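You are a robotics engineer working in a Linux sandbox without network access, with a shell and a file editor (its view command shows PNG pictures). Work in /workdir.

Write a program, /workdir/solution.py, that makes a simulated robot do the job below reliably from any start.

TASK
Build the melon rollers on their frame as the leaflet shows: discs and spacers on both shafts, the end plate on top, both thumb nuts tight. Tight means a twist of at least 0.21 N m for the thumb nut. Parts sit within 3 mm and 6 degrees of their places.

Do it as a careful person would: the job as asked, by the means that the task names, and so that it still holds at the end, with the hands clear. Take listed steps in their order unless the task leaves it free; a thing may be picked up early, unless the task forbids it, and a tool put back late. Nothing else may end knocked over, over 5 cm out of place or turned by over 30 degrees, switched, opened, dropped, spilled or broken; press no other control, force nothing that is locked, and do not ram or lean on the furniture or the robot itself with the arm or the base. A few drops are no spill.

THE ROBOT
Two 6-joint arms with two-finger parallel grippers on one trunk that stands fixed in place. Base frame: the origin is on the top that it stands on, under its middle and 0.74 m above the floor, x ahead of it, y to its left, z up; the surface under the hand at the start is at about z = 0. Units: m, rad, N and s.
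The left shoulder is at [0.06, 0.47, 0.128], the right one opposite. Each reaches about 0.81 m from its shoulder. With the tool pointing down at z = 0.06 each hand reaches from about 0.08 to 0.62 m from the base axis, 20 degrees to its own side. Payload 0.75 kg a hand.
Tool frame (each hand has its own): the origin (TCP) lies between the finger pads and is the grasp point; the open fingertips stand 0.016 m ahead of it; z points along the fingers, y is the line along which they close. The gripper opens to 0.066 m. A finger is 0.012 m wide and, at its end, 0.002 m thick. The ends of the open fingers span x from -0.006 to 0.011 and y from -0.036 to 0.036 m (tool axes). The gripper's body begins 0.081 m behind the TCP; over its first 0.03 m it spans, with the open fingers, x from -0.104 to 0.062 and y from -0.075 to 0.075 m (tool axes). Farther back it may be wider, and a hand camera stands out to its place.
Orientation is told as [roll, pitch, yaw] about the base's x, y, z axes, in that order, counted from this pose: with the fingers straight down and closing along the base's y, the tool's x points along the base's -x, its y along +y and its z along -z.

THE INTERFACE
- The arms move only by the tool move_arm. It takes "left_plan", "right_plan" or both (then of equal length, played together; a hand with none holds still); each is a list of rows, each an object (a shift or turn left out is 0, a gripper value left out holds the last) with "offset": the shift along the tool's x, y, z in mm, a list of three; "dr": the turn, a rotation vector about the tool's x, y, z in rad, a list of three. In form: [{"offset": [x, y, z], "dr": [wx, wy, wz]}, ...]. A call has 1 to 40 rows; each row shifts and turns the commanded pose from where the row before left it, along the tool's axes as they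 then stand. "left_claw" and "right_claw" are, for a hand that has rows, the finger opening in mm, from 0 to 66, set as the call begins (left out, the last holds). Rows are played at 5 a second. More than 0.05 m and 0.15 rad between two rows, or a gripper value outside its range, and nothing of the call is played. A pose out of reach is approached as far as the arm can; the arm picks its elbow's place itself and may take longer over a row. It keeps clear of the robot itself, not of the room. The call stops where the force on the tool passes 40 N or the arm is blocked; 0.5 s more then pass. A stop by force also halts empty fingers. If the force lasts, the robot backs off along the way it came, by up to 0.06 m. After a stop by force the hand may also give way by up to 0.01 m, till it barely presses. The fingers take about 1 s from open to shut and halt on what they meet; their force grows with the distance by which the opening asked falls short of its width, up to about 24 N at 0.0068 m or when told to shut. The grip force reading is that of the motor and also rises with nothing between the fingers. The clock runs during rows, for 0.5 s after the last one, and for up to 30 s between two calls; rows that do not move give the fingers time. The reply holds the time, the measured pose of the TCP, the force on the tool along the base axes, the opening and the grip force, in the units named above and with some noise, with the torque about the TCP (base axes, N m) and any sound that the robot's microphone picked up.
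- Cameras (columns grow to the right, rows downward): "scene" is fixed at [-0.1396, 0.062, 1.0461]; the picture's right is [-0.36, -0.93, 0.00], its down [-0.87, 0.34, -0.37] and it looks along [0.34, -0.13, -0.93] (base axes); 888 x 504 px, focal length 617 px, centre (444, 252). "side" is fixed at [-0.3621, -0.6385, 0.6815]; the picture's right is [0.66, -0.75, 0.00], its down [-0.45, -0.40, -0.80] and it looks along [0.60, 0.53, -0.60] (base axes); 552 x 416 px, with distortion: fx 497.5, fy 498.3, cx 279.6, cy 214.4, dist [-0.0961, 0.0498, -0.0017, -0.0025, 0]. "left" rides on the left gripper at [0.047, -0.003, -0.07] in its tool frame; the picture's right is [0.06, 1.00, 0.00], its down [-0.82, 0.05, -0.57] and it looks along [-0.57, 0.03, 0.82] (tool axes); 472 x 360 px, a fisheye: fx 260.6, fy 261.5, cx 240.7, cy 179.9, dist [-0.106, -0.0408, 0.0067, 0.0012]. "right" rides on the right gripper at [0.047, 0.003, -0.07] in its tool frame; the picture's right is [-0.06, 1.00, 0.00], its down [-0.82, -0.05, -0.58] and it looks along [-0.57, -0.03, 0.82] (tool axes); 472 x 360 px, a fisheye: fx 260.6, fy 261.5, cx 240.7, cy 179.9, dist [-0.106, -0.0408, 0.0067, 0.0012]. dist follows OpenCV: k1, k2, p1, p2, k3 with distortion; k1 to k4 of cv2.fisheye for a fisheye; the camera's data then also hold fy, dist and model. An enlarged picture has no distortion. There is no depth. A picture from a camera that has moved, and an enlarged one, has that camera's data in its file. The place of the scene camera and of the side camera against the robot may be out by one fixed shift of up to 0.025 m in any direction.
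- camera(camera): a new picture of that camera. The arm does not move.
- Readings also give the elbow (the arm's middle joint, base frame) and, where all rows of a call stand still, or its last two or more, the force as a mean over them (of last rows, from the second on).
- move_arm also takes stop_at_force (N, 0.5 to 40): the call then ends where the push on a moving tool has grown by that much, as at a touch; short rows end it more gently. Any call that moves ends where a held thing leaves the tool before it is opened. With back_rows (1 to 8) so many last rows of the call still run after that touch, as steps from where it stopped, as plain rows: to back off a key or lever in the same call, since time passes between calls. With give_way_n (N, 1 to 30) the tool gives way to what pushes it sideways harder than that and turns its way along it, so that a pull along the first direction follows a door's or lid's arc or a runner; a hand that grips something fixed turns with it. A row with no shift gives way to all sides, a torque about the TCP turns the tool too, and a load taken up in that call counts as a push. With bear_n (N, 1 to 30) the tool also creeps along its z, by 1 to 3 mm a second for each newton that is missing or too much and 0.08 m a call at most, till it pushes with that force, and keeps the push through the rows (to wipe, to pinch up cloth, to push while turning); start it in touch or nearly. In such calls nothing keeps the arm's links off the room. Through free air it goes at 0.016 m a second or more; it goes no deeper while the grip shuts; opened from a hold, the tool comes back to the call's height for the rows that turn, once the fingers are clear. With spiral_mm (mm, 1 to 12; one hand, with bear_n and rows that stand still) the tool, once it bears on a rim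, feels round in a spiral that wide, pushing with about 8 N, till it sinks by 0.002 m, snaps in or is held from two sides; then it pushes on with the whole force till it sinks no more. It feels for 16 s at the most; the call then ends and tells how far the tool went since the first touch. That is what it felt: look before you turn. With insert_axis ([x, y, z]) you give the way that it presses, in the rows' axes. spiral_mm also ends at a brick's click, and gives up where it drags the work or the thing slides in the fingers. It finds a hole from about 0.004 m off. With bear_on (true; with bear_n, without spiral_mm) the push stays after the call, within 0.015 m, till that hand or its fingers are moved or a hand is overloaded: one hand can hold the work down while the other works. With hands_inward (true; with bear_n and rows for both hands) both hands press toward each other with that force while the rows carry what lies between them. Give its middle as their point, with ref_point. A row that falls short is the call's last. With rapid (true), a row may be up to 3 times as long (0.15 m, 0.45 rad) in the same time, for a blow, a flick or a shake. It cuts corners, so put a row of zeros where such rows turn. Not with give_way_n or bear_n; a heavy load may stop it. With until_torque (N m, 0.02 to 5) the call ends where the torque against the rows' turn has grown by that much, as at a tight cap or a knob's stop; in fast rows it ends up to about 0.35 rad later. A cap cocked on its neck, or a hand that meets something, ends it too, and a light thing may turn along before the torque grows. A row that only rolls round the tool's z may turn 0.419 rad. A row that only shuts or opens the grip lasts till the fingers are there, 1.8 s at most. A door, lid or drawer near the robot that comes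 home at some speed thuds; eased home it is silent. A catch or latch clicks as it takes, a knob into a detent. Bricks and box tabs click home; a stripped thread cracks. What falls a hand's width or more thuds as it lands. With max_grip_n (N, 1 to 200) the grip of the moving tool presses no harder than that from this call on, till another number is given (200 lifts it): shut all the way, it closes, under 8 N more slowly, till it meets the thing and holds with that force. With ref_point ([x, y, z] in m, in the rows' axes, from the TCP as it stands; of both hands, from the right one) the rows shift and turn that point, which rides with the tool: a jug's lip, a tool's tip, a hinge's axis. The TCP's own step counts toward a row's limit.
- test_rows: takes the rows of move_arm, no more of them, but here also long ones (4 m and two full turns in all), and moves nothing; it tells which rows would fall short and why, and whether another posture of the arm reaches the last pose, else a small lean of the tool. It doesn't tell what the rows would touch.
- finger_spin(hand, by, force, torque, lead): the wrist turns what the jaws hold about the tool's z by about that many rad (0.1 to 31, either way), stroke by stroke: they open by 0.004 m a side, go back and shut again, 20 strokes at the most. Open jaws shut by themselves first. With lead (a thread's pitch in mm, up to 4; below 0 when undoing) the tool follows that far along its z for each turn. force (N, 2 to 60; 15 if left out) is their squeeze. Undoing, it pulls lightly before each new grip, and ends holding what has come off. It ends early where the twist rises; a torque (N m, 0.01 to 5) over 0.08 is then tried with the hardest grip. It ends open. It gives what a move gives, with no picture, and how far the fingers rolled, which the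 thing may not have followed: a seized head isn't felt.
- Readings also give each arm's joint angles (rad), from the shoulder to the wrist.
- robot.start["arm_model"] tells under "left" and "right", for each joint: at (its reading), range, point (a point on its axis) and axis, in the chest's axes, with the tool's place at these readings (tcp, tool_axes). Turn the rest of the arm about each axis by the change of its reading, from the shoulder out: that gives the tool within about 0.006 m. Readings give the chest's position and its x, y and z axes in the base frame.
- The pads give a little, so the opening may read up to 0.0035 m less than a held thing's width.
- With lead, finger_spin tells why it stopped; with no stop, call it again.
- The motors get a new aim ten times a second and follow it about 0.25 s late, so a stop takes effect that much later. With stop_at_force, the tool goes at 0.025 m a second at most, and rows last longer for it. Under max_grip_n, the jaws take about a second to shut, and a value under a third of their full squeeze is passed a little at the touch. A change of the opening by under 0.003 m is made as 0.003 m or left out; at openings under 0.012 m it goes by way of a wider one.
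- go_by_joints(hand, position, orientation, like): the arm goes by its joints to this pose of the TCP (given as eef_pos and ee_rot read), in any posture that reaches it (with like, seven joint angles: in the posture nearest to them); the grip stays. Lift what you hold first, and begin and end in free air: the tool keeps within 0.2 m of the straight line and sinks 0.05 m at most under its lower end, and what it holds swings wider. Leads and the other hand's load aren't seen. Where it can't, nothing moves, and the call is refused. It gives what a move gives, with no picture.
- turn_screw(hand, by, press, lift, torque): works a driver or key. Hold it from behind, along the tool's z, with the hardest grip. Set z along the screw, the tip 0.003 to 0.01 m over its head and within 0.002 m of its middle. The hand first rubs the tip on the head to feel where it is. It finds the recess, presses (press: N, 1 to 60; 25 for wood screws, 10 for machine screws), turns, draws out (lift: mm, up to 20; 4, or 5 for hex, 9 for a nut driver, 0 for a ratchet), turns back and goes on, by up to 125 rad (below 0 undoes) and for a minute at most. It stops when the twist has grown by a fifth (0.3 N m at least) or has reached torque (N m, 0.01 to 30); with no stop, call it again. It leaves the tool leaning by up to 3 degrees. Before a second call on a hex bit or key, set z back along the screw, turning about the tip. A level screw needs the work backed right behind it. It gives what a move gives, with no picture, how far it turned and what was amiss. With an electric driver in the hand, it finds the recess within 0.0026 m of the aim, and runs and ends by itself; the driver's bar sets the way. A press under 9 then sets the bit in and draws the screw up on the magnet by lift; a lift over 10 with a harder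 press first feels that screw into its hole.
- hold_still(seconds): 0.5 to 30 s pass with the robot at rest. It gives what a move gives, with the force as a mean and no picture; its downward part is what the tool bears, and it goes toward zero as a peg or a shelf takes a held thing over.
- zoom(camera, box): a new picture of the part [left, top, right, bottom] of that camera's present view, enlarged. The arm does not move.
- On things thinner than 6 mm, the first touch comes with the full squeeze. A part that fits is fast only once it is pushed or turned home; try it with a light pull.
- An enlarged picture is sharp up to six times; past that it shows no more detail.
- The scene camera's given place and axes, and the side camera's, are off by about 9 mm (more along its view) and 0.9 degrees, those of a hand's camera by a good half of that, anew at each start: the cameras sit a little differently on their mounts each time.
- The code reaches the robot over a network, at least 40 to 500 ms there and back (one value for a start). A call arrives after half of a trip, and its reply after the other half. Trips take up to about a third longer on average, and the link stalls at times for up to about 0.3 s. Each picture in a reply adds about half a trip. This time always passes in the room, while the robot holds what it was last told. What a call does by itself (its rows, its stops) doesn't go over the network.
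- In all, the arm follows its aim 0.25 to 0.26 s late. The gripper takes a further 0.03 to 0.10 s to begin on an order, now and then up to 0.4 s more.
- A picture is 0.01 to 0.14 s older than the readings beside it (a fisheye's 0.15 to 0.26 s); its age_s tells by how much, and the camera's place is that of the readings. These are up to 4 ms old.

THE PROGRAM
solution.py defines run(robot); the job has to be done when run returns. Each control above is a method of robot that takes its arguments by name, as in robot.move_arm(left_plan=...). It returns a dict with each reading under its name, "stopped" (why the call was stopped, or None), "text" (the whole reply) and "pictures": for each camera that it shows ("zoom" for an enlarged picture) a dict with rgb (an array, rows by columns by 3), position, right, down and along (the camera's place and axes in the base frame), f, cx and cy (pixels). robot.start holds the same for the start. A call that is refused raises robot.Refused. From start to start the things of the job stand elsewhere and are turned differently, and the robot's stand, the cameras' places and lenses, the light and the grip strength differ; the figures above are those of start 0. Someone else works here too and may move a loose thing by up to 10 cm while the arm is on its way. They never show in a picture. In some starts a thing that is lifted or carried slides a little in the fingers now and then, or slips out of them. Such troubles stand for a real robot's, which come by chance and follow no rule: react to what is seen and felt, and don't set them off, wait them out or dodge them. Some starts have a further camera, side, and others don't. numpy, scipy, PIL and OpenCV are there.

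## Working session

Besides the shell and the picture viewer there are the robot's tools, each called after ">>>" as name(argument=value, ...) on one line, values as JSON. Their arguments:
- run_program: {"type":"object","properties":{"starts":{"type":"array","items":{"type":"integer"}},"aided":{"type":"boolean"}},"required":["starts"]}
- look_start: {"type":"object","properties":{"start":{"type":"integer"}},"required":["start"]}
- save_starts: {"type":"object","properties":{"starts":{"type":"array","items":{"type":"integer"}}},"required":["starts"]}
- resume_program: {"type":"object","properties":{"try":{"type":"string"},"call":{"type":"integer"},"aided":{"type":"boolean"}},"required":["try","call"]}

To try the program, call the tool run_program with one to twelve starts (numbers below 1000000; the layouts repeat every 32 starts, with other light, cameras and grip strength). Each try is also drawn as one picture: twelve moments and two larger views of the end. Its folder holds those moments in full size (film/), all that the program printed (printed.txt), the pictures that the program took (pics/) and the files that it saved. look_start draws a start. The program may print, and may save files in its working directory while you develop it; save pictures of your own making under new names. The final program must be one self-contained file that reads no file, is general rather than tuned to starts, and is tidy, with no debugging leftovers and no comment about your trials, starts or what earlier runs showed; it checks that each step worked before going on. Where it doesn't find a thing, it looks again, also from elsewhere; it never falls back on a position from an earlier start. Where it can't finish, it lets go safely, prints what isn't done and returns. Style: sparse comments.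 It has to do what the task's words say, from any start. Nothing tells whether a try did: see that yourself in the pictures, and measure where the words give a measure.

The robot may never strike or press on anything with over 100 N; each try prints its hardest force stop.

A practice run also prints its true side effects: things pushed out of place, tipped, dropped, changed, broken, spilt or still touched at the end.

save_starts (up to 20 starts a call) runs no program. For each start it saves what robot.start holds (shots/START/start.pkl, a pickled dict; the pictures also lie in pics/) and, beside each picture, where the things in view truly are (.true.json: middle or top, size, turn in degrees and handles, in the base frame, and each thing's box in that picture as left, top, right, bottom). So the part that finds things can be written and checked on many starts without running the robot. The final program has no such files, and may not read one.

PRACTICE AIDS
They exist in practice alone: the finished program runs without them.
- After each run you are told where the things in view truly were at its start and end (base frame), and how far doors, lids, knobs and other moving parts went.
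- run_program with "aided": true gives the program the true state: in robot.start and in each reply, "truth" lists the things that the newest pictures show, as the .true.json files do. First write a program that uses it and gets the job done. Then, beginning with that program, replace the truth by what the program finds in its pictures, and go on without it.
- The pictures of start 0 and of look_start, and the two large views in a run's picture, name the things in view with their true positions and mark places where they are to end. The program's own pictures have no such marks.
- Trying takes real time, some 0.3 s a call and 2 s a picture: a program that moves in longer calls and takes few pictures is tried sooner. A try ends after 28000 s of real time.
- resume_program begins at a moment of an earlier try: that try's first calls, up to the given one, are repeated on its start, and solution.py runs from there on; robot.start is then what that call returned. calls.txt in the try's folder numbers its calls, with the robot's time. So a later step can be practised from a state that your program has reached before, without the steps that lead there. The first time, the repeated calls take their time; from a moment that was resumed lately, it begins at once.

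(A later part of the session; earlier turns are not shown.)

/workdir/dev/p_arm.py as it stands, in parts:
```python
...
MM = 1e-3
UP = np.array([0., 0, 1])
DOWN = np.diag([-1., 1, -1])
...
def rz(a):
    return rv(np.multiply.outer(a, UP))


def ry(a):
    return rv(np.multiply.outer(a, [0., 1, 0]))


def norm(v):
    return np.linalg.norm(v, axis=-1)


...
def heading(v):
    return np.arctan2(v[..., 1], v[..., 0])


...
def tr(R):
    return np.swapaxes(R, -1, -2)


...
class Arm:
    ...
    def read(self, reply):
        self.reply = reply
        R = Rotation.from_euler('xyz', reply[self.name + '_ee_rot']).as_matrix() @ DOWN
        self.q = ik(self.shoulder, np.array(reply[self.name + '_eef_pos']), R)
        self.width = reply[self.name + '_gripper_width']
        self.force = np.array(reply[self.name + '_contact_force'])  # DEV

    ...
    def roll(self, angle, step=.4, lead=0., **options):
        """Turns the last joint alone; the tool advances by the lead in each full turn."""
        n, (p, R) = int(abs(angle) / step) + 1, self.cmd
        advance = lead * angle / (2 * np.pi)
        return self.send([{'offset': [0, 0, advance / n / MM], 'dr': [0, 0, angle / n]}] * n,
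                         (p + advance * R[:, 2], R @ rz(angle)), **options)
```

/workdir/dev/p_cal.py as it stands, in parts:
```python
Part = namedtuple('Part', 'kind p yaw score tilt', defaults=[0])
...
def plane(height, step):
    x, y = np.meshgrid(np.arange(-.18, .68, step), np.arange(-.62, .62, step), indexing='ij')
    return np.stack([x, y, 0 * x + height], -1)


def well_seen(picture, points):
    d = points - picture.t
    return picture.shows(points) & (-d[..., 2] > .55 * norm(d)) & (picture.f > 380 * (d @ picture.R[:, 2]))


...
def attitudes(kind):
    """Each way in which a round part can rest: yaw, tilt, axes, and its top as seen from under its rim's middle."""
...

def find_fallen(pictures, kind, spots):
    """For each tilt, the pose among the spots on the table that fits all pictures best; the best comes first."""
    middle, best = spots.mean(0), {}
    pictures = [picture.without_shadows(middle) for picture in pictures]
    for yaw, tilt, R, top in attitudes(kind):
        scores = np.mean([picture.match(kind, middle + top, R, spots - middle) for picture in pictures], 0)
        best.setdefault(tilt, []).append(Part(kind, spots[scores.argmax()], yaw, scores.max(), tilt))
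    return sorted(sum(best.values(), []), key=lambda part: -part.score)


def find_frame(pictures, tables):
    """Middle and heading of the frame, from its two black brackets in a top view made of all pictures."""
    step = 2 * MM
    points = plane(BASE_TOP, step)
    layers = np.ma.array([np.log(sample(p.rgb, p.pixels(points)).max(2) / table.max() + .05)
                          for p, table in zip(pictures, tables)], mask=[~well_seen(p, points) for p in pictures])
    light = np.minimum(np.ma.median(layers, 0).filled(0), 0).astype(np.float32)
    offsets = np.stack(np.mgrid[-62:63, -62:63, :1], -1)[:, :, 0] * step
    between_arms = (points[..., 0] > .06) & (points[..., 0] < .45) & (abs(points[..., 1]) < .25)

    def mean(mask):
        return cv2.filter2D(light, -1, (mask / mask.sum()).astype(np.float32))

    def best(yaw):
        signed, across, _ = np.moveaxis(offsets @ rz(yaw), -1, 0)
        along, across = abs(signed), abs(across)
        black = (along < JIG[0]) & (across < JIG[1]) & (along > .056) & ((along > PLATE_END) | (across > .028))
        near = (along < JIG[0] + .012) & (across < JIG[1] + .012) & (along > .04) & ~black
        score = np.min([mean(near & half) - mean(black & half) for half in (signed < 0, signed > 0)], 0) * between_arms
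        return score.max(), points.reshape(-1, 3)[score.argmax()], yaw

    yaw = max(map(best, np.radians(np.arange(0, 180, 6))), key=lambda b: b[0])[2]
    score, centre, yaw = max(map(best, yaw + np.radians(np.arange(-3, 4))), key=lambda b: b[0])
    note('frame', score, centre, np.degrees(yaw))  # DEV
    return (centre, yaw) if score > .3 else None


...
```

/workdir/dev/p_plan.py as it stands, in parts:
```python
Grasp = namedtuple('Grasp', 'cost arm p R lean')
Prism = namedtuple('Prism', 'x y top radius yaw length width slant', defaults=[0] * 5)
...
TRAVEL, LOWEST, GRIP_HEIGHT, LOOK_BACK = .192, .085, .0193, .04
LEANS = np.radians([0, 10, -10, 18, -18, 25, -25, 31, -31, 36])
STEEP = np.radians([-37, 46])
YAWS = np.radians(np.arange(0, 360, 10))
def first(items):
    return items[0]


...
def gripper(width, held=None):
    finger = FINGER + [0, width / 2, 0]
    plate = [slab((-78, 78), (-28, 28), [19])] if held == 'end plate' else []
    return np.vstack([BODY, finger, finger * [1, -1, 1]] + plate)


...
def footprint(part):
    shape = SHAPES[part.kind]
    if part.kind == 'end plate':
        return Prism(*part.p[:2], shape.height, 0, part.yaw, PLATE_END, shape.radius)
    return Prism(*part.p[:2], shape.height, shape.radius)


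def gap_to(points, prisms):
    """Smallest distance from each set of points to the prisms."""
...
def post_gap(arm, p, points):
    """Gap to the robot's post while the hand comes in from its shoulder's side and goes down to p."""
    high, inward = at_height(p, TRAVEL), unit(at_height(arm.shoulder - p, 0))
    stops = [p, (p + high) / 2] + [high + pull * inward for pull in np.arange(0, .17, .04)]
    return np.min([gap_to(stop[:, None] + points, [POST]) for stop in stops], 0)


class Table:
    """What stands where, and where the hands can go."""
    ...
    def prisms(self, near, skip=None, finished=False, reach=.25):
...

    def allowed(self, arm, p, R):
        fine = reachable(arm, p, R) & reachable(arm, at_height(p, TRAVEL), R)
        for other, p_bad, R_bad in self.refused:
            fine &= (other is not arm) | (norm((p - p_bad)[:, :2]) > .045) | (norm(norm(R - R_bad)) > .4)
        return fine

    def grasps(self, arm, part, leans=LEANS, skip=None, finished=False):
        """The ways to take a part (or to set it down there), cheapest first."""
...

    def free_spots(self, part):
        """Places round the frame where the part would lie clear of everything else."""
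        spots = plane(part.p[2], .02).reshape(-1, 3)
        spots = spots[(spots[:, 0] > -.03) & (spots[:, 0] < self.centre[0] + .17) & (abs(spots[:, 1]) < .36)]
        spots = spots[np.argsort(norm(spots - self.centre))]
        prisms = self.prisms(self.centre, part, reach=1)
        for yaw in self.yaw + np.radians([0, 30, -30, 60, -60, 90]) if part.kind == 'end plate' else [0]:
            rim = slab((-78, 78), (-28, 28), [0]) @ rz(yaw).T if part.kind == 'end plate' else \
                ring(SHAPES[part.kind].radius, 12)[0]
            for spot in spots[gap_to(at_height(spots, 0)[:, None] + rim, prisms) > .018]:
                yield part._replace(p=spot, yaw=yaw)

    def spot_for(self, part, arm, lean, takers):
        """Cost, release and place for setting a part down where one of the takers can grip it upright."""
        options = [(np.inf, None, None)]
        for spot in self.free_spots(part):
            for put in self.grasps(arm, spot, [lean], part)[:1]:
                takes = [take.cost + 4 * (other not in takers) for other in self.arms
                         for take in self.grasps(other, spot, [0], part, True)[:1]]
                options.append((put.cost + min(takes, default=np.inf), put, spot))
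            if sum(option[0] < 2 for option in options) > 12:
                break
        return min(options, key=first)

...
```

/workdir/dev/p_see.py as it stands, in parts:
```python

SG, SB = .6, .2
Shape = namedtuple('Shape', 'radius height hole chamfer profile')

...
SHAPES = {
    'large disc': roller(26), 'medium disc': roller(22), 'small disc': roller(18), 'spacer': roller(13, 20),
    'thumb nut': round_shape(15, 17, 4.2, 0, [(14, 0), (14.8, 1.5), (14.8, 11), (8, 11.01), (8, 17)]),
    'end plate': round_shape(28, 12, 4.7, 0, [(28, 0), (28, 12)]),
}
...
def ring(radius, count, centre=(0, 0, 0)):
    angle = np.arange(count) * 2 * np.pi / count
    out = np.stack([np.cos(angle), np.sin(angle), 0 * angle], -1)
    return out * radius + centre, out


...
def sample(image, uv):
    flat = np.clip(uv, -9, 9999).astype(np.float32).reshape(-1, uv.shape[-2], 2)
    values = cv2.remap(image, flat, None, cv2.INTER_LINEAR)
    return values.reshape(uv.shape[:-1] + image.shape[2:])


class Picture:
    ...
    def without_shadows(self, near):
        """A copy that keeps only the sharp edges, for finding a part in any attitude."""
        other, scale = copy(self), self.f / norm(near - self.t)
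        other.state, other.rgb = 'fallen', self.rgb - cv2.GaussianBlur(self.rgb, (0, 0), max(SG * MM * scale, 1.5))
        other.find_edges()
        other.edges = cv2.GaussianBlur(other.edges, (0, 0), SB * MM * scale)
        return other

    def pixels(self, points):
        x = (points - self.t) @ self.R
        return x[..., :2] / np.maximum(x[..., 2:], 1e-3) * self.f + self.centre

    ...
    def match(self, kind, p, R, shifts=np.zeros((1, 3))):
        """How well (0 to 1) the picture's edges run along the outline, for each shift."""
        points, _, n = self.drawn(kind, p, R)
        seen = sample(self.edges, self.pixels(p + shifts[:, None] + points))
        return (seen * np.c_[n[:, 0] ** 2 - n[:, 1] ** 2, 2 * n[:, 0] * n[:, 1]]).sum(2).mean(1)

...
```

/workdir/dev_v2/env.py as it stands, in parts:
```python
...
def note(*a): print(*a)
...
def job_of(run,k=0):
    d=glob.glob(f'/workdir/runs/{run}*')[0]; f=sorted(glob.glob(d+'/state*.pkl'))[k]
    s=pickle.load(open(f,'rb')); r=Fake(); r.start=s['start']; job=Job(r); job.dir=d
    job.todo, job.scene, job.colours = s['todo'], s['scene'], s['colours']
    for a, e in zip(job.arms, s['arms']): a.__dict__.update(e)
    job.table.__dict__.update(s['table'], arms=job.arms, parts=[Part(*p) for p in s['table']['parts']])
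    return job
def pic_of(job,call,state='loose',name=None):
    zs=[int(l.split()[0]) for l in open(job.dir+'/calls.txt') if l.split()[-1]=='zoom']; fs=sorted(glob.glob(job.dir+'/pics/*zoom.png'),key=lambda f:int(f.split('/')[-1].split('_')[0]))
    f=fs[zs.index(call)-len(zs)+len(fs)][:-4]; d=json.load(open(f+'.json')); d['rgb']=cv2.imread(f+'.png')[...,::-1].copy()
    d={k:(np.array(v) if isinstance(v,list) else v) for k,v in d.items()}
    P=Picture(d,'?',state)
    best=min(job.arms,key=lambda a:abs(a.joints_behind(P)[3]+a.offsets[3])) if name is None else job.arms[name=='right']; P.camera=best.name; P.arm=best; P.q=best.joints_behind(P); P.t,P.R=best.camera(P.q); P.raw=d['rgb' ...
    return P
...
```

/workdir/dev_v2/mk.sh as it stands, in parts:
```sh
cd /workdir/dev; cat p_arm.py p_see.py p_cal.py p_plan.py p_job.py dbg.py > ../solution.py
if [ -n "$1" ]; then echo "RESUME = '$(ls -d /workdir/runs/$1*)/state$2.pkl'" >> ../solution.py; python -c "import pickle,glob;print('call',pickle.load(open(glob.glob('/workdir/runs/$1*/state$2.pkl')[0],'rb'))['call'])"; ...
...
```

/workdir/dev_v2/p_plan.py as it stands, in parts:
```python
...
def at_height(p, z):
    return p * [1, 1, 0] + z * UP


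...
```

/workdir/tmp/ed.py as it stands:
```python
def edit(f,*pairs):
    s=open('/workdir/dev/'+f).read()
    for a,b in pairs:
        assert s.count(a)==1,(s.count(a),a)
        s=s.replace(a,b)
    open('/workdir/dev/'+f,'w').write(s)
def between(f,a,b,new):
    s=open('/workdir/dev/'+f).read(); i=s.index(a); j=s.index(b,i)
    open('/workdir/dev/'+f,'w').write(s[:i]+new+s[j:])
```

```bash
cd /workdir; python - <<'E'
exec(open('tmp/ed.py').read())
edit('p_see.py',("SG, SB = .6, .2\n",""),("max(SG * MM * scale, 1.5)","max(.8 * MM * scale, 1.5)"),("SB * MM * scale",".3 * MM * scale"))
between('p_cal.py','def find_fallen','def find_frame(','''def find_fallen(pictures, kind, near):
    """The place and attitude, close to the point, in which the part fits all pictures best."""
    near, shifts = at_height(near, 0), np.stack(np.mgrid[-15:16, -15:16, :1], -1).reshape(-1, 3) * MM
    pictures, fits = [picture.without_shadows(near) for picture in pictures], []
    for yaw, tilt, R, top in attitudes(kind):
        scores = np.mean([picture.match(kind, near + top, R, shifts) for picture in pictures], 0)
        fits.append(Part(kind, at_height(near + shifts[scores.argmax()], SHAPES[kind].height), yaw, scores.max(), tilt))
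    note('fallen', kind, [(round(np.degrees(t)), max((round(float(f.score), 2), round(np.degrees(f.yaw))) for f in fits if f.tilt == t)) for t in {f.tilt for f in fits}], max(fits, key=lambda f: f.score).p * 1e3)  # DEV
    return max(fits, key=lambda part: part.score)


def find_strays(pictures, free, near):
    """Small patches of sharp edges on the free parts of the table, the likeliest first."""
    points = plane(.014, 2 * MM)
    layers = np.ma.array([sample(norm(p.without_shadows(near).edges), p.pixels(points)) for p in pictures],
                         mask=[~well_seen(p, points) for p in pictures])
    edges = np.ma.median(layers, 0).filled(0)
    edges = np.where(free(points), np.maximum(edges - np.median(edges[edges > 0]), 0), 0)
    patch = cv2.GaussianBlur(edges, (0, 0), 4)
    patch -= np.mean([np.roll(patch, np.int32(d[:2]), (0, 1)) for d in ring(18, 12)[0]], 0) * 2
    peaks = (patch > .03) & (patch == ndi.maximum_filter(patch, 21))
    note('strays', sorted(((round(float(v), 2), (p[:2] * 1e3).round().astype(int).tolist()) for v, p in zip(patch[peaks], points[peaks])), reverse=True)[:6])  # DEV
    return points[peaks][np.argsort(-patch[peaks] / (.1 + norm(points[peaks] - at_height(near, 0))))]


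''')
edit('p_plan.py',('''    def allowed(self''','''    def clear_of(self, points):
        """Which points lie outside everything on the map."""
        known = [footprint(part) for part in self.parts] + [self.jig] + self.robot
        return gap_to(at_height(points, 0)[..., None, :], known) > .005

    def allowed(self'''),('''    def free_spots(self''','''    def viewpoints(self, p):
        """Up to three poses, as far apart as can be, from which one arm's camera sees this place."""
        R, options = rz(YAWS) @ DOWN, []
        tcp = at_height(p + .06 * R[..., 0], TRAVEL)
        sight = p + np.linspace(.2, 1, 20)[:, None] * (tcp + .047 * R[..., 0] + .07 * UP - p)[:, None]
        clear = gap_to(sight, self.prisms(p, reach=0)) > .005
        for arm in self.arms:
            fine = self.allowed(arm, tcp, R) & (post_gap(arm, tcp, gripper(.066) @ tr(R)) > .01)
            usable = np.flatnonzero(fine & clear if (fine & clear).any() else fine)
            if len(usable):
                picks = np.unique(usable[[0, len(usable) // 3, 2 * len(usable) // 3]])
                options.append((len(usable), [Grasp(0, arm, tcp[i], R[i], 0.) for i in picks]))
        return max(options, key=first, default=(0, []))[1]

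    def righting(self, part):
        """Grasp and lean at release that turn a fallen part up, by a quarter turn at most, or else just move it."""
        options, turn = [(np.inf, None, None)], min(part.tilt, np.pi / 2)
        for arm in self.arms:
            for grasp in self.grasps(arm, part, np.r_[LEANS, STEEP]):
                way = -np.sign(grasp.lean if part.tilt > 3 else grasp.R[:, 0] @ rz(part.yaw)[:, 0])
                lean = np.clip(grasp.lean + way * turn, *STEEP)
                short = turn - abs(lean - grasp.lean)
                options.append((grasp.cost + 10 * short, grasp, lean) if short < .3 else (grasp.cost + 20, grasp, grasp.lean))
        return min(options, key=first)[1:]

    def free_spots(self'''))
E
cat > tmp/t23.py <<'E'
exec(open('/workdir/dev/env.py').read())
for run,drop in (('030_start33',[(.043,.302),(.102,.218),(.3805,.140),(.084,-.221)]),('028_start33',[(.272,-.16)])):
    job=job_of(run,-1); t=job.table; t.jig=Prism(*t.jig); t.robot=Table(job.arms).robot
    t.parts=[p for p in t.parts if min(norm(p.p[:2]-d) for d in drop)>.012]
    zs=[int(l.split()[0]) for l in open(job.dir+'/calls.txt') if l.split()[-1]=='zoom'][-28:]
    Ps=[pic_of(job,c,name='left' if i<16 else 'right') for i,c in enumerate(zs)]
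    for P in Ps[:4]: P.t,P.R=job.scene
    for sub in (Ps,Ps[:4]):
        t0=time.time(); s=find_strays(sub,t.clear_of,np.r_[drop[0],0]); print((s[:6,:2]*1e3).round().tolist(),time.time()-t0)
rng=np.random.default_rng(0)
for run,k in (('026_start33',-1),('026_start27',-2),('026_start34',5),('026_start37',5)):
    job=job_of(run,k); t=job.table; t.jig=Prism(*t.jig); t.robot=Table(job.arms).robot; res=''
    for p in list(t.parts)[:4]:
      for _ in range(8):
        q=p._replace(kind='thumb nut',p=p.p+np.r_[rng.normal(0,.015,2),0],yaw=rng.uniform(0,6.28),tilt=np.pi/2); t.parts=[q if x is p else x for x in t.parts]; old=p; p=q
        g,lean=t.righting(q); v=t.viewpoints(q.p)
        if g is None: res+='X'
        else:
            c,put,spot=t.spot_for(Part(q.kind,.017*UP,0,1),g.arm,lean,t.arms)
            res+=('m' if lean==g.lean else 'T')+('' if put else '!')
        res+=str(len(v)) if len(v)<3 else ''
        t.parts=[old if x is p else x for x in t.parts]; p=old
      res+=f' {p.p[:2].round(2)} '
    print(run,res)
E
python tmp/t23.py
```

```text
strays [(0.44, [100, 218]), (0.42, [38, 306]), (0.36, [64, -594]), (0.33, [380, 140]), (0.33, [24, 602]), (0.33, [-46, 544])]
[[38.0, 306.0], [100.0, 218.0], [-46.0, 544.0], [-66.0, 408.0], [-150.0, 462.0], [118.0, 368.0]] 1.6187365055084229
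strays [(0.48, [102, 218]), (0.46, [42, 306]), (0.38, [378, 142]), (0.34, [666, 162]), (0.33, [486, 618]), (0.33, [24, 602])]
[[42.0, 306.0], [102.0, 218.0], [-48.0, 544.0], [112.0, 368.0], [24.0, 602.0], [378.0, 142.0]] 0.31937336921691895
strays [(0.44, [302, -178]), (0.38, [-150, 464]), (0.32, [26, 592]), (0.32, [-40, 542]), (0.29, [672, -144]), (0.28, [536, 456])]
[[302.0, -178.0], [280.0, 22.0], [672.0, -144.0], [490.0, -234.0], [-150.0, 464.0], [590.0, -558.0]] 1.3263709545135498
strays [(0.47, [302, -180]), (0.36, [484, 618]), (0.33, [666, 162]), (0.33, [26, 592]), (0.33, [-44, 544]), (0.32, [78, -590])]
[[302.0, -180.0], [286.0, -120.0], [292.0, -32.0], [104.0, -362.0], [172.0, -432.0], [-110.0, -198.0]] 0.2933330535888672
026_start33 m0mT0mTTm0T0 [ 0.45 -0.01] 
026_start27 mTmTmT0mT [0.48 0.07] TTmTTTTT [0.34 0.38] 
026_start34 TTTTmTTT [ 0.23 -0.23] TTTTmTTT [ 0.31 -0.19] TTTTTmTT [ 0.23 -0.1 ] TTTmTTmT [ 0.14 -0.06] 
026_start37 mmmmTTTX [ 0.2  -0.14] mTTmmmTm [0.35 0.3 ] mmTmTTTm [0.39 0.13] mmTTmTmm [ 0.38 -0.12] 
```

```bash
cd /workdir; python - <<'E'
exec(open('tmp/ed.py').read())
edit('p_plan.py',('''        R, options = rz(YAWS) @ DOWN, []
        tcp = at_height(p + .06 * R[..., 0], TRAVEL)
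        sight = p + np.linspace(.2, 1, 20)[:, None] * (tcp + .047 * R[..., 0] + .07 * UP - p)[:, None]
''','''        R, options = (rz(YAWS)[:, None] @ ry(np.array([0, -.3])) @ DOWN).reshape(-1, 3, 3), []
        back = R @ [.3, 0, -1]
        tcp = p + back * (TRAVEL - p[2]) / back[:, 2:]
        sight = p + np.linspace(.2, 1, 20)[:, None] * (tcp + R @ [.047, 0, -.07] - p)[:, None]
'''),
('''        """Cost, release and place for setting a part down where one of the takers can grip it upright."""
        options = [(np.inf, None, None)]
        for spot in self.free_spots(part):
            for put in self.grasps(arm, spot, [lean], part)[:1]:
                takes = [take.cost + 4 * (other not in takers) for other in self.arms
                         for take in self.grasps(other, spot, [0], part, True)[:1]]
                options.append((put.cost + min(takes, default=np.inf), put, spot))
            if sum(option[0] < 2 for option in options) > 12:
                break
''','''        """Cost, release and place for setting a part down where a taker can grip it upright, or turn it up."""
        options = [(np.inf, None, None)]
        for spot in self.free_spots(part):
            for put in self.grasps(arm, spot._replace(tilt=0), [lean], part)[:1]:
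                if part.tilt:
                    spot = spot._replace(yaw=part.yaw + heading(put.R[:, 1]))
                    takes = [self.righting(spot, STEEP)[0]]
                else:
                    takes = [take.cost + 4 * (other not in takers) for other in self.arms
                             for take in self.grasps(other, spot, [0], part, True)[:1]]
                options.append((put.cost + min(takes, default=np.inf), put, spot))
            if sum(option[0] < 2 + 4 * abs(lean) for option in options) > 12:
                break
'''))
between('p_plan.py','    def righting(','    def free_spots(','''    def righting(self, part, leans):
        """Cost, grasp and lean at release that turn a fallen part up by a quarter turn at most, or else just move it."""
        options, turn = [(np.inf, None, None)], min(part.tilt, np.pi / 2)
        for grasp in (grasp for arm in self.arms for grasp in self.grasps(arm, part, leans)):
            way = -np.sign(grasp.lean if part.tilt > 3 else grasp.R[:, 0] @ rz(part.yaw)[:, 0])
            lean = np.clip(grasp.lean + way * turn, *STEEP)
            short = turn - abs(lean - grasp.lean)
            options.append((grasp.cost + 5 * short, grasp, lean) if short < .3 else (grasp.cost + 20, grasp, grasp.lean))
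        return min(options, key=first)

''')
E
grep -n "def free_spots" -A16 dev/p_plan.py
```

```text
183:    def free_spots(self, part):
184-        """Places round the frame where the part would lie clear of everything else."""
185-        spots = plane(part.p[2], .02).reshape(-1, 3)
186-        spots = spots[(spots[:, 0] > -.03) & (spots[:, 0] < self.centre[0] + .17) & (abs(spots[:, 1]) < .36)]
187-        spots = spots[np.argsort(norm(spots - self.centre))]
188-        prisms = self.prisms(self.centre, part, reach=1)
189-        for yaw in self.yaw + np.radians([0, 30, -30, 60, -60, 90]) if part.kind == 'end plate' else [0]:
190-            rim = slab((-78, 78), (-28, 28), [0]) @ rz(yaw).T if part.kind == 'end plate' else \
191-                ring(SHAPES[part.kind].radius, 12)[0]
192-            for spot in spots[gap_to(at_height(spots, 0)[:, None] + rim, prisms) > .018]:
193-                yield part._replace(p=spot, yaw=yaw)
194-
195-    def spot_for(self, part, arm, lean, takers):
196-        """Cost, release and place for setting a part down where a taker can grip it upright, or turn it up."""
197-        options = [(np.inf, None, None)]
198-        for spot in self.free_spots(part):
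199-            for put in self.grasps(arm, spot._replace(tilt=0), [lean], part)[:1]:
```

```bash
cd /workdir; ls; ls dev tmp; wc -l dev/*.py; cat dev/mk.sh
```

```text
dev
dev_v1
dev_v2
pics
runs
shots
solution.py
start0
tmp
dev:
an.py
ba.py
ba2.py
dbg.py
e1.py
e10.py
e11.py
e12.py
e2.py
e3.py
e4.py
e5.py
e6.py
e7.py
e8.py
e9.py
env.py
fr.py
fr2.py
geo.py
kin.py
lib0.py
mk.sh
p_arm.py
p_cal.py
p_job.py
p_plan.py
p_see.py
pz.py
sc.py
sh.py
vis0.py

tmp:
a.png
ba0.pkl
ba2.pkl
ba6.pkl
cal13.pkl
cal19.pkl
cal22.pkl
cal27.pkl
cal8.pkl
ed.py
lay.png
lay.py
layouts.pkl
m0.png
m1.png
m2.png
m3.png
o0.txt
o1.txt
o2.txt
o3.txt
st.py
t1.py
t10.py
t11.py
t12.py
t13.py
t14.py
t15.py
t16.py
t17.py
t18.py
t19.py
t2.py
t20.py
t21.py
t22.py
t23.py
t3.py
t4.py
t5.py
t6.py
t7.py
t8.py
t9.py
v.py
    19 dev/an.py
    44 dev/ba.py
    44 dev/ba2.py
    41 dev/dbg.py
    22 dev/e1.py
    21 dev/e10.py
    49 dev/e11.py
    38 dev/e12.py
    18 dev/e2.py
    18 dev/e3.py
    34 dev/e4.py
    35 dev/e5.py
    36 dev/e6.py
    20 dev/e7.py
    26 dev/e8.py
    58 dev/e9.py
    30 dev/env.py
    33 dev/fr.py
    29 dev/fr2.py
    21 dev/geo.py
    40 dev/kin.py
    41 dev/lib0.py
   268 dev/p_arm.py
   205 dev/p_cal.py
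   466 dev/p_job.py
   262 dev/p_plan.py
   171 dev/p_see.py
     5 dev/pz.py
    21 dev/sc.py
     5 dev/sh.py
    51 dev/vis0.py
  2171 total
cd /workdir/dev; cat p_arm.py p_see.py p_cal.py p_plan.py p_job.py dbg.py > ../solution.py
if [ -n "$1" ]; then echo "RESUME = '$(ls -d /workdir/runs/$1*)/state$2.pkl'" >> ../solution.py; python -c "import pickle,glob;print('call',pickle.load(open(glob.glob('/workdir/runs/$1*/state$2.pkl')[0],'rb'))['call'])"; fi
if [ -n "$3" ]; then echo "$3" >> ../solution.py; fi
python -c "compile(open('/workdir/solution.py').read(),'s','exec')"
```

```bash
cd /workdir; cat dev/p_arm.py
```

```text
from collections import namedtuple
from contextlib import suppress
from copy import copy
from itertools import combinations

import cv2
import numpy as np
from scipy import ndimage as ndi
from scipy.optimize import least_squares
from scipy.spatial.transform import Rotation

MM = 1e-3
UP = np.array([0., 0, 1])
DOWN = np.diag([-1., 1, -1])
UPPER, BEND, FORE, HAND = .306, .1957, .3, .1997
LIMITS = np.array([[-2.9, 2.9], [-1.7, 1.15], [.5, 2.95], [-1.4, 1.4], [.4, 2.08], [-2.85, 2.85]])


class Setback(Exception):
    """A step went wrong; the job looks again and retries."""


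class Barred(Setback):
    """The hand could not get there."""


def rv(v):
    return Rotation.from_rotvec(v).as_matrix()


def logr(R):
    return Rotation.from_matrix(R).as_rotvec()


def rz(a):
    return rv(np.multiply.outer(a, UP))


def ry(a):
    return rv(np.multiply.outer(a, [0., 1, 0]))


def norm(v):
    return np.linalg.norm(v, axis=-1)


def unit(v):
    return v / (norm(v)[..., None] + 1e-12)


def wrap(a, period=2 * np.pi):
    return (a + period / 2) % period - period / 2


def heading(v):
    return np.arctan2(v[..., 1], v[..., 0])


def at_height(p, z):
    return p * [1, 1, 0] + z * UP


def tr(R):
    return np.swapaxes(R, -1, -2)


def camera_pose(data):
    u, _, v = np.linalg.svd(np.array([data['right'], data['down'], data['along']]).T)
    return np.array(data['position'], float), u @ v


def fk(shoulder, q):
    a, b, e, r, p, w = np.moveaxis(q, -1, 0)
    R = rz(a) @ ry(b + e) @ rz(r) @ ry(p) @ rz(w)
    h = UPPER * np.sin(b + BEND) + FORE * np.sin(b + e)
    v = UPPER * np.cos(b + BEND) + FORE * np.cos(b + e)
    return shoulder + np.stack([h * np.cos(a), h * np.sin(a), v], -1) + HAND * R[..., 2], R


def ik(shoulder, p, R):
    d = p - HAND * R[..., 2] - shoulder
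    a = np.arctan2(d[..., 1], d[..., 0])
    bend = np.arccos(np.clip((norm(d) ** 2 - UPPER ** 2 - FORE ** 2) / (2 * UPPER * FORE), -1, 1))
    b = np.arctan2(norm(d[..., :2]), d[..., 2]) - np.arctan2(FORE * np.sin(bend), UPPER + FORE * np.cos(bend))
    W = tr(rz(a) @ ry(b + bend)) @ R
    return np.stack([a, b - BEND, bend + BEND, np.arctan2(W[..., 1, 2], W[..., 0, 2]),
                     np.arccos(np.clip(W[..., 2, 2], -1, 1)), np.arctan2(W[..., 2, 1], -W[..., 2, 0])], -1)


def gravity(q):
    """Rough gravity torques (N m) on shoulder and elbow."""
    elbow = 3.7 * np.sin(q[..., 1] + q[..., 2]) + .5 * np.sin(q[..., 1] + q[..., 2] + q[..., 4])
    return elbow + 6 * np.sin(q[..., 1] + BEND), elbow


class Arm:
    """One arm. Poses are true ones: the readings corrected by the joint offsets found from pictures."""

    def __init__(self, robot, name):
        self.robot, self.name = robot, name
        start = robot.start
        self.shoulder = np.array(start['chest position']) + start['arm_model'][name]['point'][1]
        self.offsets = np.zeros(6)
        self.lens = start['pictures'][name]
        self.held, self.lean, self.adrift, self.creeping = None, 0., False, False
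        self.read(start)
        (p, R), (t, C) = self.pose, camera_pose(start['pictures'][name])
        self.mount = self.told_mount = (t - p) @ R, R.T @ C
        self.lag = np.zeros((6, 2))
        self.lag_cov = np.tile(np.diag([.005, .003]) ** 2, (6, 1, 1))
        self.cmd = fk(self.shoulder, self.q + self.lead(self.q, 0))

    def read(self, reply):
        self.reply = reply
        R = Rotation.from_euler('xyz', reply[self.name + '_ee_rot']).as_matrix() @ DOWN
        self.q = ik(self.shoulder, np.array(reply[self.name + '_eef_pos']), R)
        self.width = reply[self.name + '_gripper_width']
        self.force = np.array(reply[self.name + '_contact_force'])  # DEV

    @property
    def pose(self):
        return fk(self.shoulder, self.q + self.offsets)

    def joints_behind(self, picture):
        t, C = picture.told
        R = C @ self.told_mount[1].T
        return ik(self.shoulder, t - R @ self.told_mount[0], R)

    def camera(self, q):
        p, R = fk(self.shoulder, q + self.offsets)
        return p + R @ self.mount[0], R @ self.mount[1]

    def box(self, points):
        """The part of the hand's fisheye picture that shows the points."""
        (t, C), lens = self.camera(self.q), self.lens
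        x = unit((points - t) @ C)
        angle = np.arccos(x[:, 2:])
        bent = angle * np.polyval(np.r_[lens['dist'][::-1], 1], angle ** 2)
        uv = unit(x[:, :2]) * bent * [lens['f'], lens['fy']] + [lens['cx'], lens['cy']]
        size = np.array(lens['rgb'].shape[1::-1])
        low = np.clip(uv.min(0), 0, size - 60)
        return np.r_[low, np.clip(uv.max(0), low + 60, size)].round().astype(int).tolist()

    def joints(self, p, R):
        return ik(self.shoulder, np.asarray(p, float), R) - self.offsets

    def lead(self, q, way):
        """How far the command must lead the joints to overcome sag and friction."""
        shoulder, elbow = gravity(q)
        sag, friction = np.zeros(q.shape), np.zeros(q.shape) + [.003, .007, .007, .002, .004, .004]
        sag[..., 1], sag[..., 2] = -.0028 * shoulder, -.001 * elbow
        friction[..., 1] += .0016 * abs(shoulder)
        return sag + self.lag[:, 0] + way * np.maximum(friction + self.lag[:, 1], 0)

    def learn(self, goal, way, travel):
        for j in range(6):
            P = self.lag_cov[j]
            P += np.diag([.001 ** 2 + (.004 * min(travel, 1)) ** 2, .0004 ** 2 + (.001 * min(travel, 1)) ** 2])
            if abs(way[j]) > .5:
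                H = np.array([1, way[j]])
                gain = P @ H / (H @ P @ H + .0012 ** 2)
                self.lag[j] += gain * np.clip(goal[j] - self.q[j], -.02, .02)
                P -= np.outer(gain, H @ P)
        self.lag[:, 1] = np.clip(self.lag[:, 1], -.005, .008)

    def send(self, rows, end, claw=None, **options):
        """Plays rows that leave the command at the given pose. Returns why the call stopped, if it did."""
        if claw is not None:
            options[self.name + '_claw'] = float(np.clip(claw / MM, 0, 66))
        self.read(self.robot.move_arm(**{self.name + '_plan': rows}, **options))
        stopped = self.reply['stopped']
        note('sound', self.reply['time'], self.reply['sound']) if self.reply.get('sound') else 0  # DEV
        self.cmd, self.creeping = fk(self.shoulder, self.q) if stopped else end, True
        if any('out of reach' in key for key in self.reply):
            self.adrift = True
            raise Barred('the hand fell short')
        if stopped and not ('until_torque' in options and 'torque grew' in stopped):
            self.adrift = 'now the measured' not in stopped
            raise (Setback if 'left the tool' in stopped else Barred)(stopped)
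        return stopped

    def settle(self):
        if self.creeping:
            self.read(self.robot.hold_still(seconds=.5))
            self.creeping = False

    def rebase(self):
        """Makes the commanded pose known again after a stop."""
        p, R = fk(self.shoulder, self.q)
        angles = Rotation.from_matrix(R @ DOWN).as_euler('xyz')
        self.adrift = False
        self.read(self.robot.go_by_joints(hand=self.name, position=p.tolist(), orientation=angles.tolist(),
                                          like=list(self.reply[self.name + '_joint angles'])))
        self.cmd = p, R

    def rows(self, poses):
        rows, (p0, R0) = [], self.cmd
        for p, R in poses:
            n = int(max(norm(p - p0) / .0495, norm(logr(R0.T @ R)) / .148)) + 1
            turn, shift = logr(R0.T @ R) / n, (p - p0) / n
            for _ in range(n):
                row = {'offset': (R0.T @ shift / MM).tolist(), 'dr': turn.tolist()}
                p0, R0 = p0 + shift, R0 @ rv(turn)
                rows.append((row, (p0, R0)))
        return rows

    def follow(self, path, claw=None, free=True):
        """Leads the joints along the path, with the friction fed forward."""
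        path = np.array(path)
        steps = np.diff(np.vstack([self.q, path]), axis=0)
        ways = np.clip(steps * len(path) ** .5 / .0015, -1, 1)
        aims = list(path + self.lead(path, ways))
        rows = self.rows([fk(self.shoulder, q) for q in aims + [aims[-1], path[-1] + self.lead(path[-1], 0)]])
        for i in range(0, len(rows), 40):
            self.send([row for row, _ in rows[i:i + 40]], rows[i:i + 40][-1][1], claw)
        if free and abs(path[-1] - self.q).max() > .08:
            self.adrift = True
            raise Setback('the hand did not arrive')
        if free:
            self.learn(path[-1], ways[-1], abs(steps).sum(0).max())

    def sweep(self, q, claw=None):
        """Moves all joints evenly, but keeps the tool from sinking below the lower end of its way."""
        change, start, end = q - self.q, self.pose[0], fk(self.shoulder, q + self.offsets)[0]
        n = int(max(abs(change[[0, 3, 4, 5]]).max() / .13 + 2 * abs(change[0]), norm(end - start) / .04)) + 2
        p, R = fk(self.shoulder, self.q + self.offsets + np.r_[.4, np.arange(1, n), n - .4, n][:, None] / n * change)
        note('dip', round((min(start[2], end[2]) - p[:, 2].min()) * 1e3)) if p[:, 2].min() < min(start[2], end[2]) - .005 else 0  # DEV
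        p[:, 2] = np.maximum(p[:, 2], min(start[2], end[2]))
        self.follow(self.joints(p, R), claw)

    def line(self, p, R, step=.04):
        """Joint path that takes the TCP straight to the pose."""
        p0, R0 = self.pose
        turn = logr(R0.T @ R)
        n = int(max(norm(p - p0) / step, norm(turn) / .13)) + 1
        s = np.arange(1, n + 1)[:, None] / n
        if n > 3:
            s = np.r_[[[.4 / n]], s[:-1], [[1 - .4 / n]], [[1]]]
        return self.joints(p0 + s * (p - p0), R0 @ rv(s * turn))

    def go(self, p, R, step=.04, within=None, free=True):
        self.follow(self.line(p, R, step), free=free)
        for _ in range(4 if within else 0):
            if norm((self.pose[0] - p) * [1, 1, .4]) < within:
                break
            self.follow([self.joints(p, R)], free=free)

    def check(self, p, R):
        rows = [row for row, _ in self.rows([fk(self.shoulder, q) for q in self.line(p, R)])]
        if self.name + ' hand would fall short' in self.robot.test_rows(**{self.name + '_plan': rows}):
            raise Barred('the hand would fall short')

    def let_down(self):
        """Sinks until the hand or its load meets something."""
        p, R = self.cmd
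        rows = self.rows([(p - UP * max(self.pose[0][2] - .02, 0), R)])
        with suppress(Barred):
            self.send([row for row, _ in rows], rows[-1][1], stop_at_force=18)

    def grip(self, width):
        self.send([{'offset': [0, 0, 0]}] * 2, self.cmd, width)

    def roll(self, angle, step=.4, lead=0., **options):
        """Turns the last joint alone; the tool advances by the lead in each full turn."""
        n, (p, R) = int(abs(angle) / step) + 1, self.cmd
        advance = lead * angle / (2 * np.pi)
        return self.send([{'offset': [0, 0, advance / n / MM], 'dr': [0, 0, angle / n]}] * n,
                         (p + advance * R[:, 2], R @ rz(angle)), **options)
```

```bash
cd /workdir; cat dev/p_see.py
```

```text
Shape = namedtuple('Shape', 'radius height hole chamfer profile')


def round_shape(*sizes):
    """Sizes in mm; the profile holds the (radius, depth) corners that can form the silhouette."""
    return Shape(*(np.array(size) * MM for size in sizes))


def roller(r, h=17):
    return round_shape(r, h, 6.35, 1, [(r - 1.6, 0), (r, 2.1), (r, h - 2.2), (r - 1.6, h)])


SHAPES = {
    'large disc': roller(26), 'medium disc': roller(22), 'small disc': roller(18), 'spacer': roller(13, 20),
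    'thumb nut': round_shape(15, 17, 4.2, 0, [(14, 0), (14.8, 1.5), (14.8, 11), (8, 11.01), (8, 17)]),
    'end plate': round_shape(28, 12, 4.7, 0, [(28, 0), (28, 12)]),
}
SQUASH = np.array([.3, -1.38, 0]) * MM
PLATE_END, SPAN = .078, .044
BASE_TOP, SHOULDER_TOP, PLATE_TOP, STUB_TOP = .012, .136, .148, .160
JIG = (.0995, .042)


def ring(radius, count, centre=(0, 0, 0)):
    angle = np.arange(count) * 2 * np.pi / count
    out = np.stack([np.cos(angle), np.sin(angle), 0 * angle], -1)
    return out * radius + centre, out


def tumbled_outline(kind, eye):
    """Points and tangents of a round part's rims, flanks and knurl, less what the part itself hides."""
    shape, edges = SHAPES[kind], []
    for radius, depth in [*shape.profile, (shape.hole + shape.chamfer, 0), (shape.hole + shape.chamfer, shape.height)]:
        points, out = ring(radius, int(min(radius / .0005, 32)), -depth * UP)
        edges.append((points, np.cross(UP, out)))
    for (radius, top), (other, bottom) in zip(shape.profile, shape.profile[1:]):
        spread = np.linspace(-1, 1, 7 if kind == 'thumb nut' and top < .005 else 2) * (radius == other)
        for angle in heading(eye) + spread * np.arccos(min(radius / norm(eye[:2]), 1)) if spread.any() else []:
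            points = radius * rz(angle)[:, 0] - np.arange(top + MM, bottom, 2 * MM)[:, None] * UP
            edges.append((points, points * 0 + UP))
    points, tangents = (np.vstack(part) for part in zip(*edges))
    sight = points[:, None] + unit(eye - points)[:, None] * np.geomspace(.0004, .05, 30)[:, None]
    solid = np.interp(-sight[..., 2], shape.profile[:, 1], shape.profile[:, 0], 0, 0)
    shown = (norm(sight[..., :2]) > solid - .0001).all(1)
    return points[shown], tangents[shown]


def outline(kind, eye, state):
    """Points and tangents of the edges seen from the eye; the origin is the middle of the top."""
    if state == 'fallen':
        return tumbled_outline(kind, eye)
    if kind in ('stub', 'stub in plate'):
        radius, depth = (.006, STUB_TOP - SHOULDER_TOP + .0004) if kind == 'stub' else (.0047, STUB_TOP - PLATE_TOP)
        foot, out = ring(radius, 32, -depth * UP)
        shown = norm((foot + (eye - foot) * depth / (eye[2] + depth))[:, :2]) > .0042
        edges = [ring(.00297, 40), (foot[shown], out[shown])]
    elif kind == 'end plate':
        shape = SHAPES[kind]
        edges = [ring(shape.hole, 20, (side * SPAN, 0, 0)) for side in (-1, 1)]
        for out in ring(1, 4)[1]:
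            half, along = np.array([PLATE_END, shape.radius, 0]), np.cross(UP, out)
            points = half * (out + np.linspace(-.9, .9, 12 + 8 * round(abs(out[1])))[:, None] * along)
            edges.append((points, points * 0 + out))
            if (eye - half * out) @ out > .2 * eye[2]:
                edges.append((points[::2] - shape.height * UP, points[::2] * 0 + out))
    else:
        shape = SHAPES[kind]
        rim, out = ring(shape.radius, 56)
        slope = ((eye - rim) * out).sum(1) / eye[2]
        corner = shape.profile[np.argmax(shape.profile[:, 0] + shape.profile[:, 1] * slope[:, None], 1)]
        free = abs(out[:, 1]) < (.88 if state == 'held' else 2)
        near = free & (slope > .15)
        edges = [((out * corner[:, :1] - UP * corner[:, 1:])[free], out[free]),
                 (out[near] * shape.profile[0, 0], out[near])]
        if state != 'stacked':
            edges.append(ring(shape.hole, 28, -shape.chamfer * UP))
        if state == 'held' and shape.chamfer:
            bore, out = ring(shape.hole, 56, (shape.chamfer - shape.height) * UP)
            edges.append((bore[out[:, 0] > .8], out[out[:, 0] > .8]))
        if state == 'held' and 'disc' in kind:
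            edges = [(points * (1 + SQUASH / shape.radius), out) for points, out in edges]
    points, out = (np.vstack(part) for part in zip(*edges))
    return points, np.cross(UP, out)


def sample(image, uv):
    flat = np.clip(uv, -9, 9999).astype(np.float32).reshape(-1, uv.shape[-2], 2)
    values = cv2.remap(image, flat, None, cv2.INTER_LINEAR)
    return values.reshape(uv.shape[:-1] + image.shape[2:])


class Picture:
    """A pinhole picture; t and R place its camera in the base frame."""

    def __init__(self, data, camera, state='loose'):
        self.camera, self.state = camera, state
        self.f, self.centre = data['f'], np.array([data['cx'], data['cy']]) - .5
        self.t, self.R = self.told = camera_pose(data)
        self.rgb = cv2.GaussianBlur(data['rgb'].astype(np.float32), (0, 0), .7)
        self.find_edges()

    def find_edges(self):
        gx, gy = (cv2.Sobel(self.rgb, -1, *d, scale=.125) for d in ((1, 0), (0, 1)))
        xx, xy, yy = (gx * gx).sum(2), (gx * gy).sum(2), (gy * gy).sum(2)
        self.noise = max(np.median(xx + yy), .1) ** .5
        self.edges = np.dstack([xx - yy, 2 * xy]) / (xx + yy + (2.5 * self.noise) ** 2)[..., None]

    def without_shadows(self, near):
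        """A copy that keeps only the sharp edges, for finding a part in any attitude."""
        other, scale = copy(self), self.f / norm(near - self.t)
        other.state, other.rgb = 'fallen', self.rgb - cv2.GaussianBlur(self.rgb, (0, 0), max(.8 * MM * scale, 1.5))
        other.find_edges()
        other.edges = cv2.GaussianBlur(other.edges, (0, 0), .3 * MM * scale)
        return other

    def pixels(self, points):
        x = (points - self.t) @ self.R
        return x[..., :2] / np.maximum(x[..., 2:], 1e-3) * self.f + self.centre

    def rays(self, uv):
        xy = (uv - self.centre) / self.f
        return unit(np.concatenate([xy, np.ones_like(xy[..., :1])], -1))

    def at_level(self, p, z):
        """The point at this height that is seen where p is."""
        return self.t + (p - self.t) * (z - self.t[2]) / (p[2] - self.t[2])

    def shows(self, points, margin=2):
        uv = self.pixels(points)
        return ((uv > margin) & (uv < np.array(self.rgb.shape[1::-1]) - 1 - margin)).all(-1)

    def drawn(self, kind, p, R):
        """The outline at this pose: offsets from p, pixels, and normals in the picture."""
        points, tangents = outline(kind, (self.t - p) @ R, self.state)
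        points = points @ R.T
        uv = self.pixels(p + points)
        along = unit(self.pixels(p + points + tangents @ R.T * 1e-4) - uv)
        return points, uv, along[:, ::-1] * [1, -1]

    def match(self, kind, p, R, shifts=np.zeros((1, 3))):
        """How well (0 to 1) the picture's edges run along the outline, for each shift."""
        points, _, n = self.drawn(kind, p, R)
        seen = sample(self.edges, self.pixels(p + shifts[:, None] + points))
        return (seen * np.c_[n[:, 0] ** 2 - n[:, 1] ** 2, 2 * n[:, 0] * n[:, 1]]).sum(2).mean(1)

    def fit(self, kind, p, R, slack, reach=2 * MM):
        """Draws the outline onto the nearest edges. The slack is the doubt in the six degrees of freedom."""
        moved, slack = np.zeros(6), np.array(slack)
        scale = self.f / ((p - self.t) @ self.R[:, 2])
        for width in np.maximum(reach * scale * np.array([1, .6, .35, .2, .1, .1]), 1.2):
            points, uv, n = self.drawn(kind, p, R)
            steps = np.arange(-int(4 * width) - 1, int(4 * width) + 2) / 2
            across = uv[:, None] + n[:, None] * steps[:, None]
            rise = norm(sample(self.rgb, across + .7 * n[:, None]) - sample(self.rgb, across - .7 * n[:, None]))
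            peak = (rise[:, 1:-1] >= rise[:, :-2]) & (rise[:, 1:-1] > rise[:, 2:])
            merit = peak * (rise ** .7 * np.exp(-.5 * (steps / width) ** 2))[:, 1:-1]
            k, i = merit.argmax(1), np.arange(len(uv))
            a, b, c = rise[i, k], rise[i, k + 1], rise[i, k + 2]
            miss = steps[k + 1] + .25 * np.clip((a - c) / np.minimum(a - 2 * b + c, -1e-6), -1, 1)
            worth = peak[i, k] * self.shows(p + points) * b ** 2 / (b ** 2 + (5 * self.noise) ** 2)
            x = (p + points - self.t) @ self.R
            pull = np.c_[n, -(n * x[:, :2]).sum(1) / x[:, 2]] @ self.R.T * self.f / x[:, 2:]
            J, step = np.c_[pull, np.cross(points, pull)], np.zeros(6)
            for spread in (width, .6 * width, .4 * width):
                weight = worth / (1 + ((miss - J @ step) / spread) ** 2) / 2
                step = np.linalg.solve(J.T * weight @ J + np.diag(slack ** -2), J.T * weight @ miss - moved / slack ** 2)
            p, R, moved = p + step[:3], rv(step[3:]) @ R, moved + step
        aligned = (sample(self.edges, uv) * np.c_[n[:, 0] ** 2 - n[:, 1] ** 2, 2 * n[:, 0] * n[:, 1]]).sum(1)
        return p, R, np.mean(np.maximum(aligned, 0) / (1 + (miss / max(1.2, .4 * MM * scale)) ** 4) * (worth > 0))
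```

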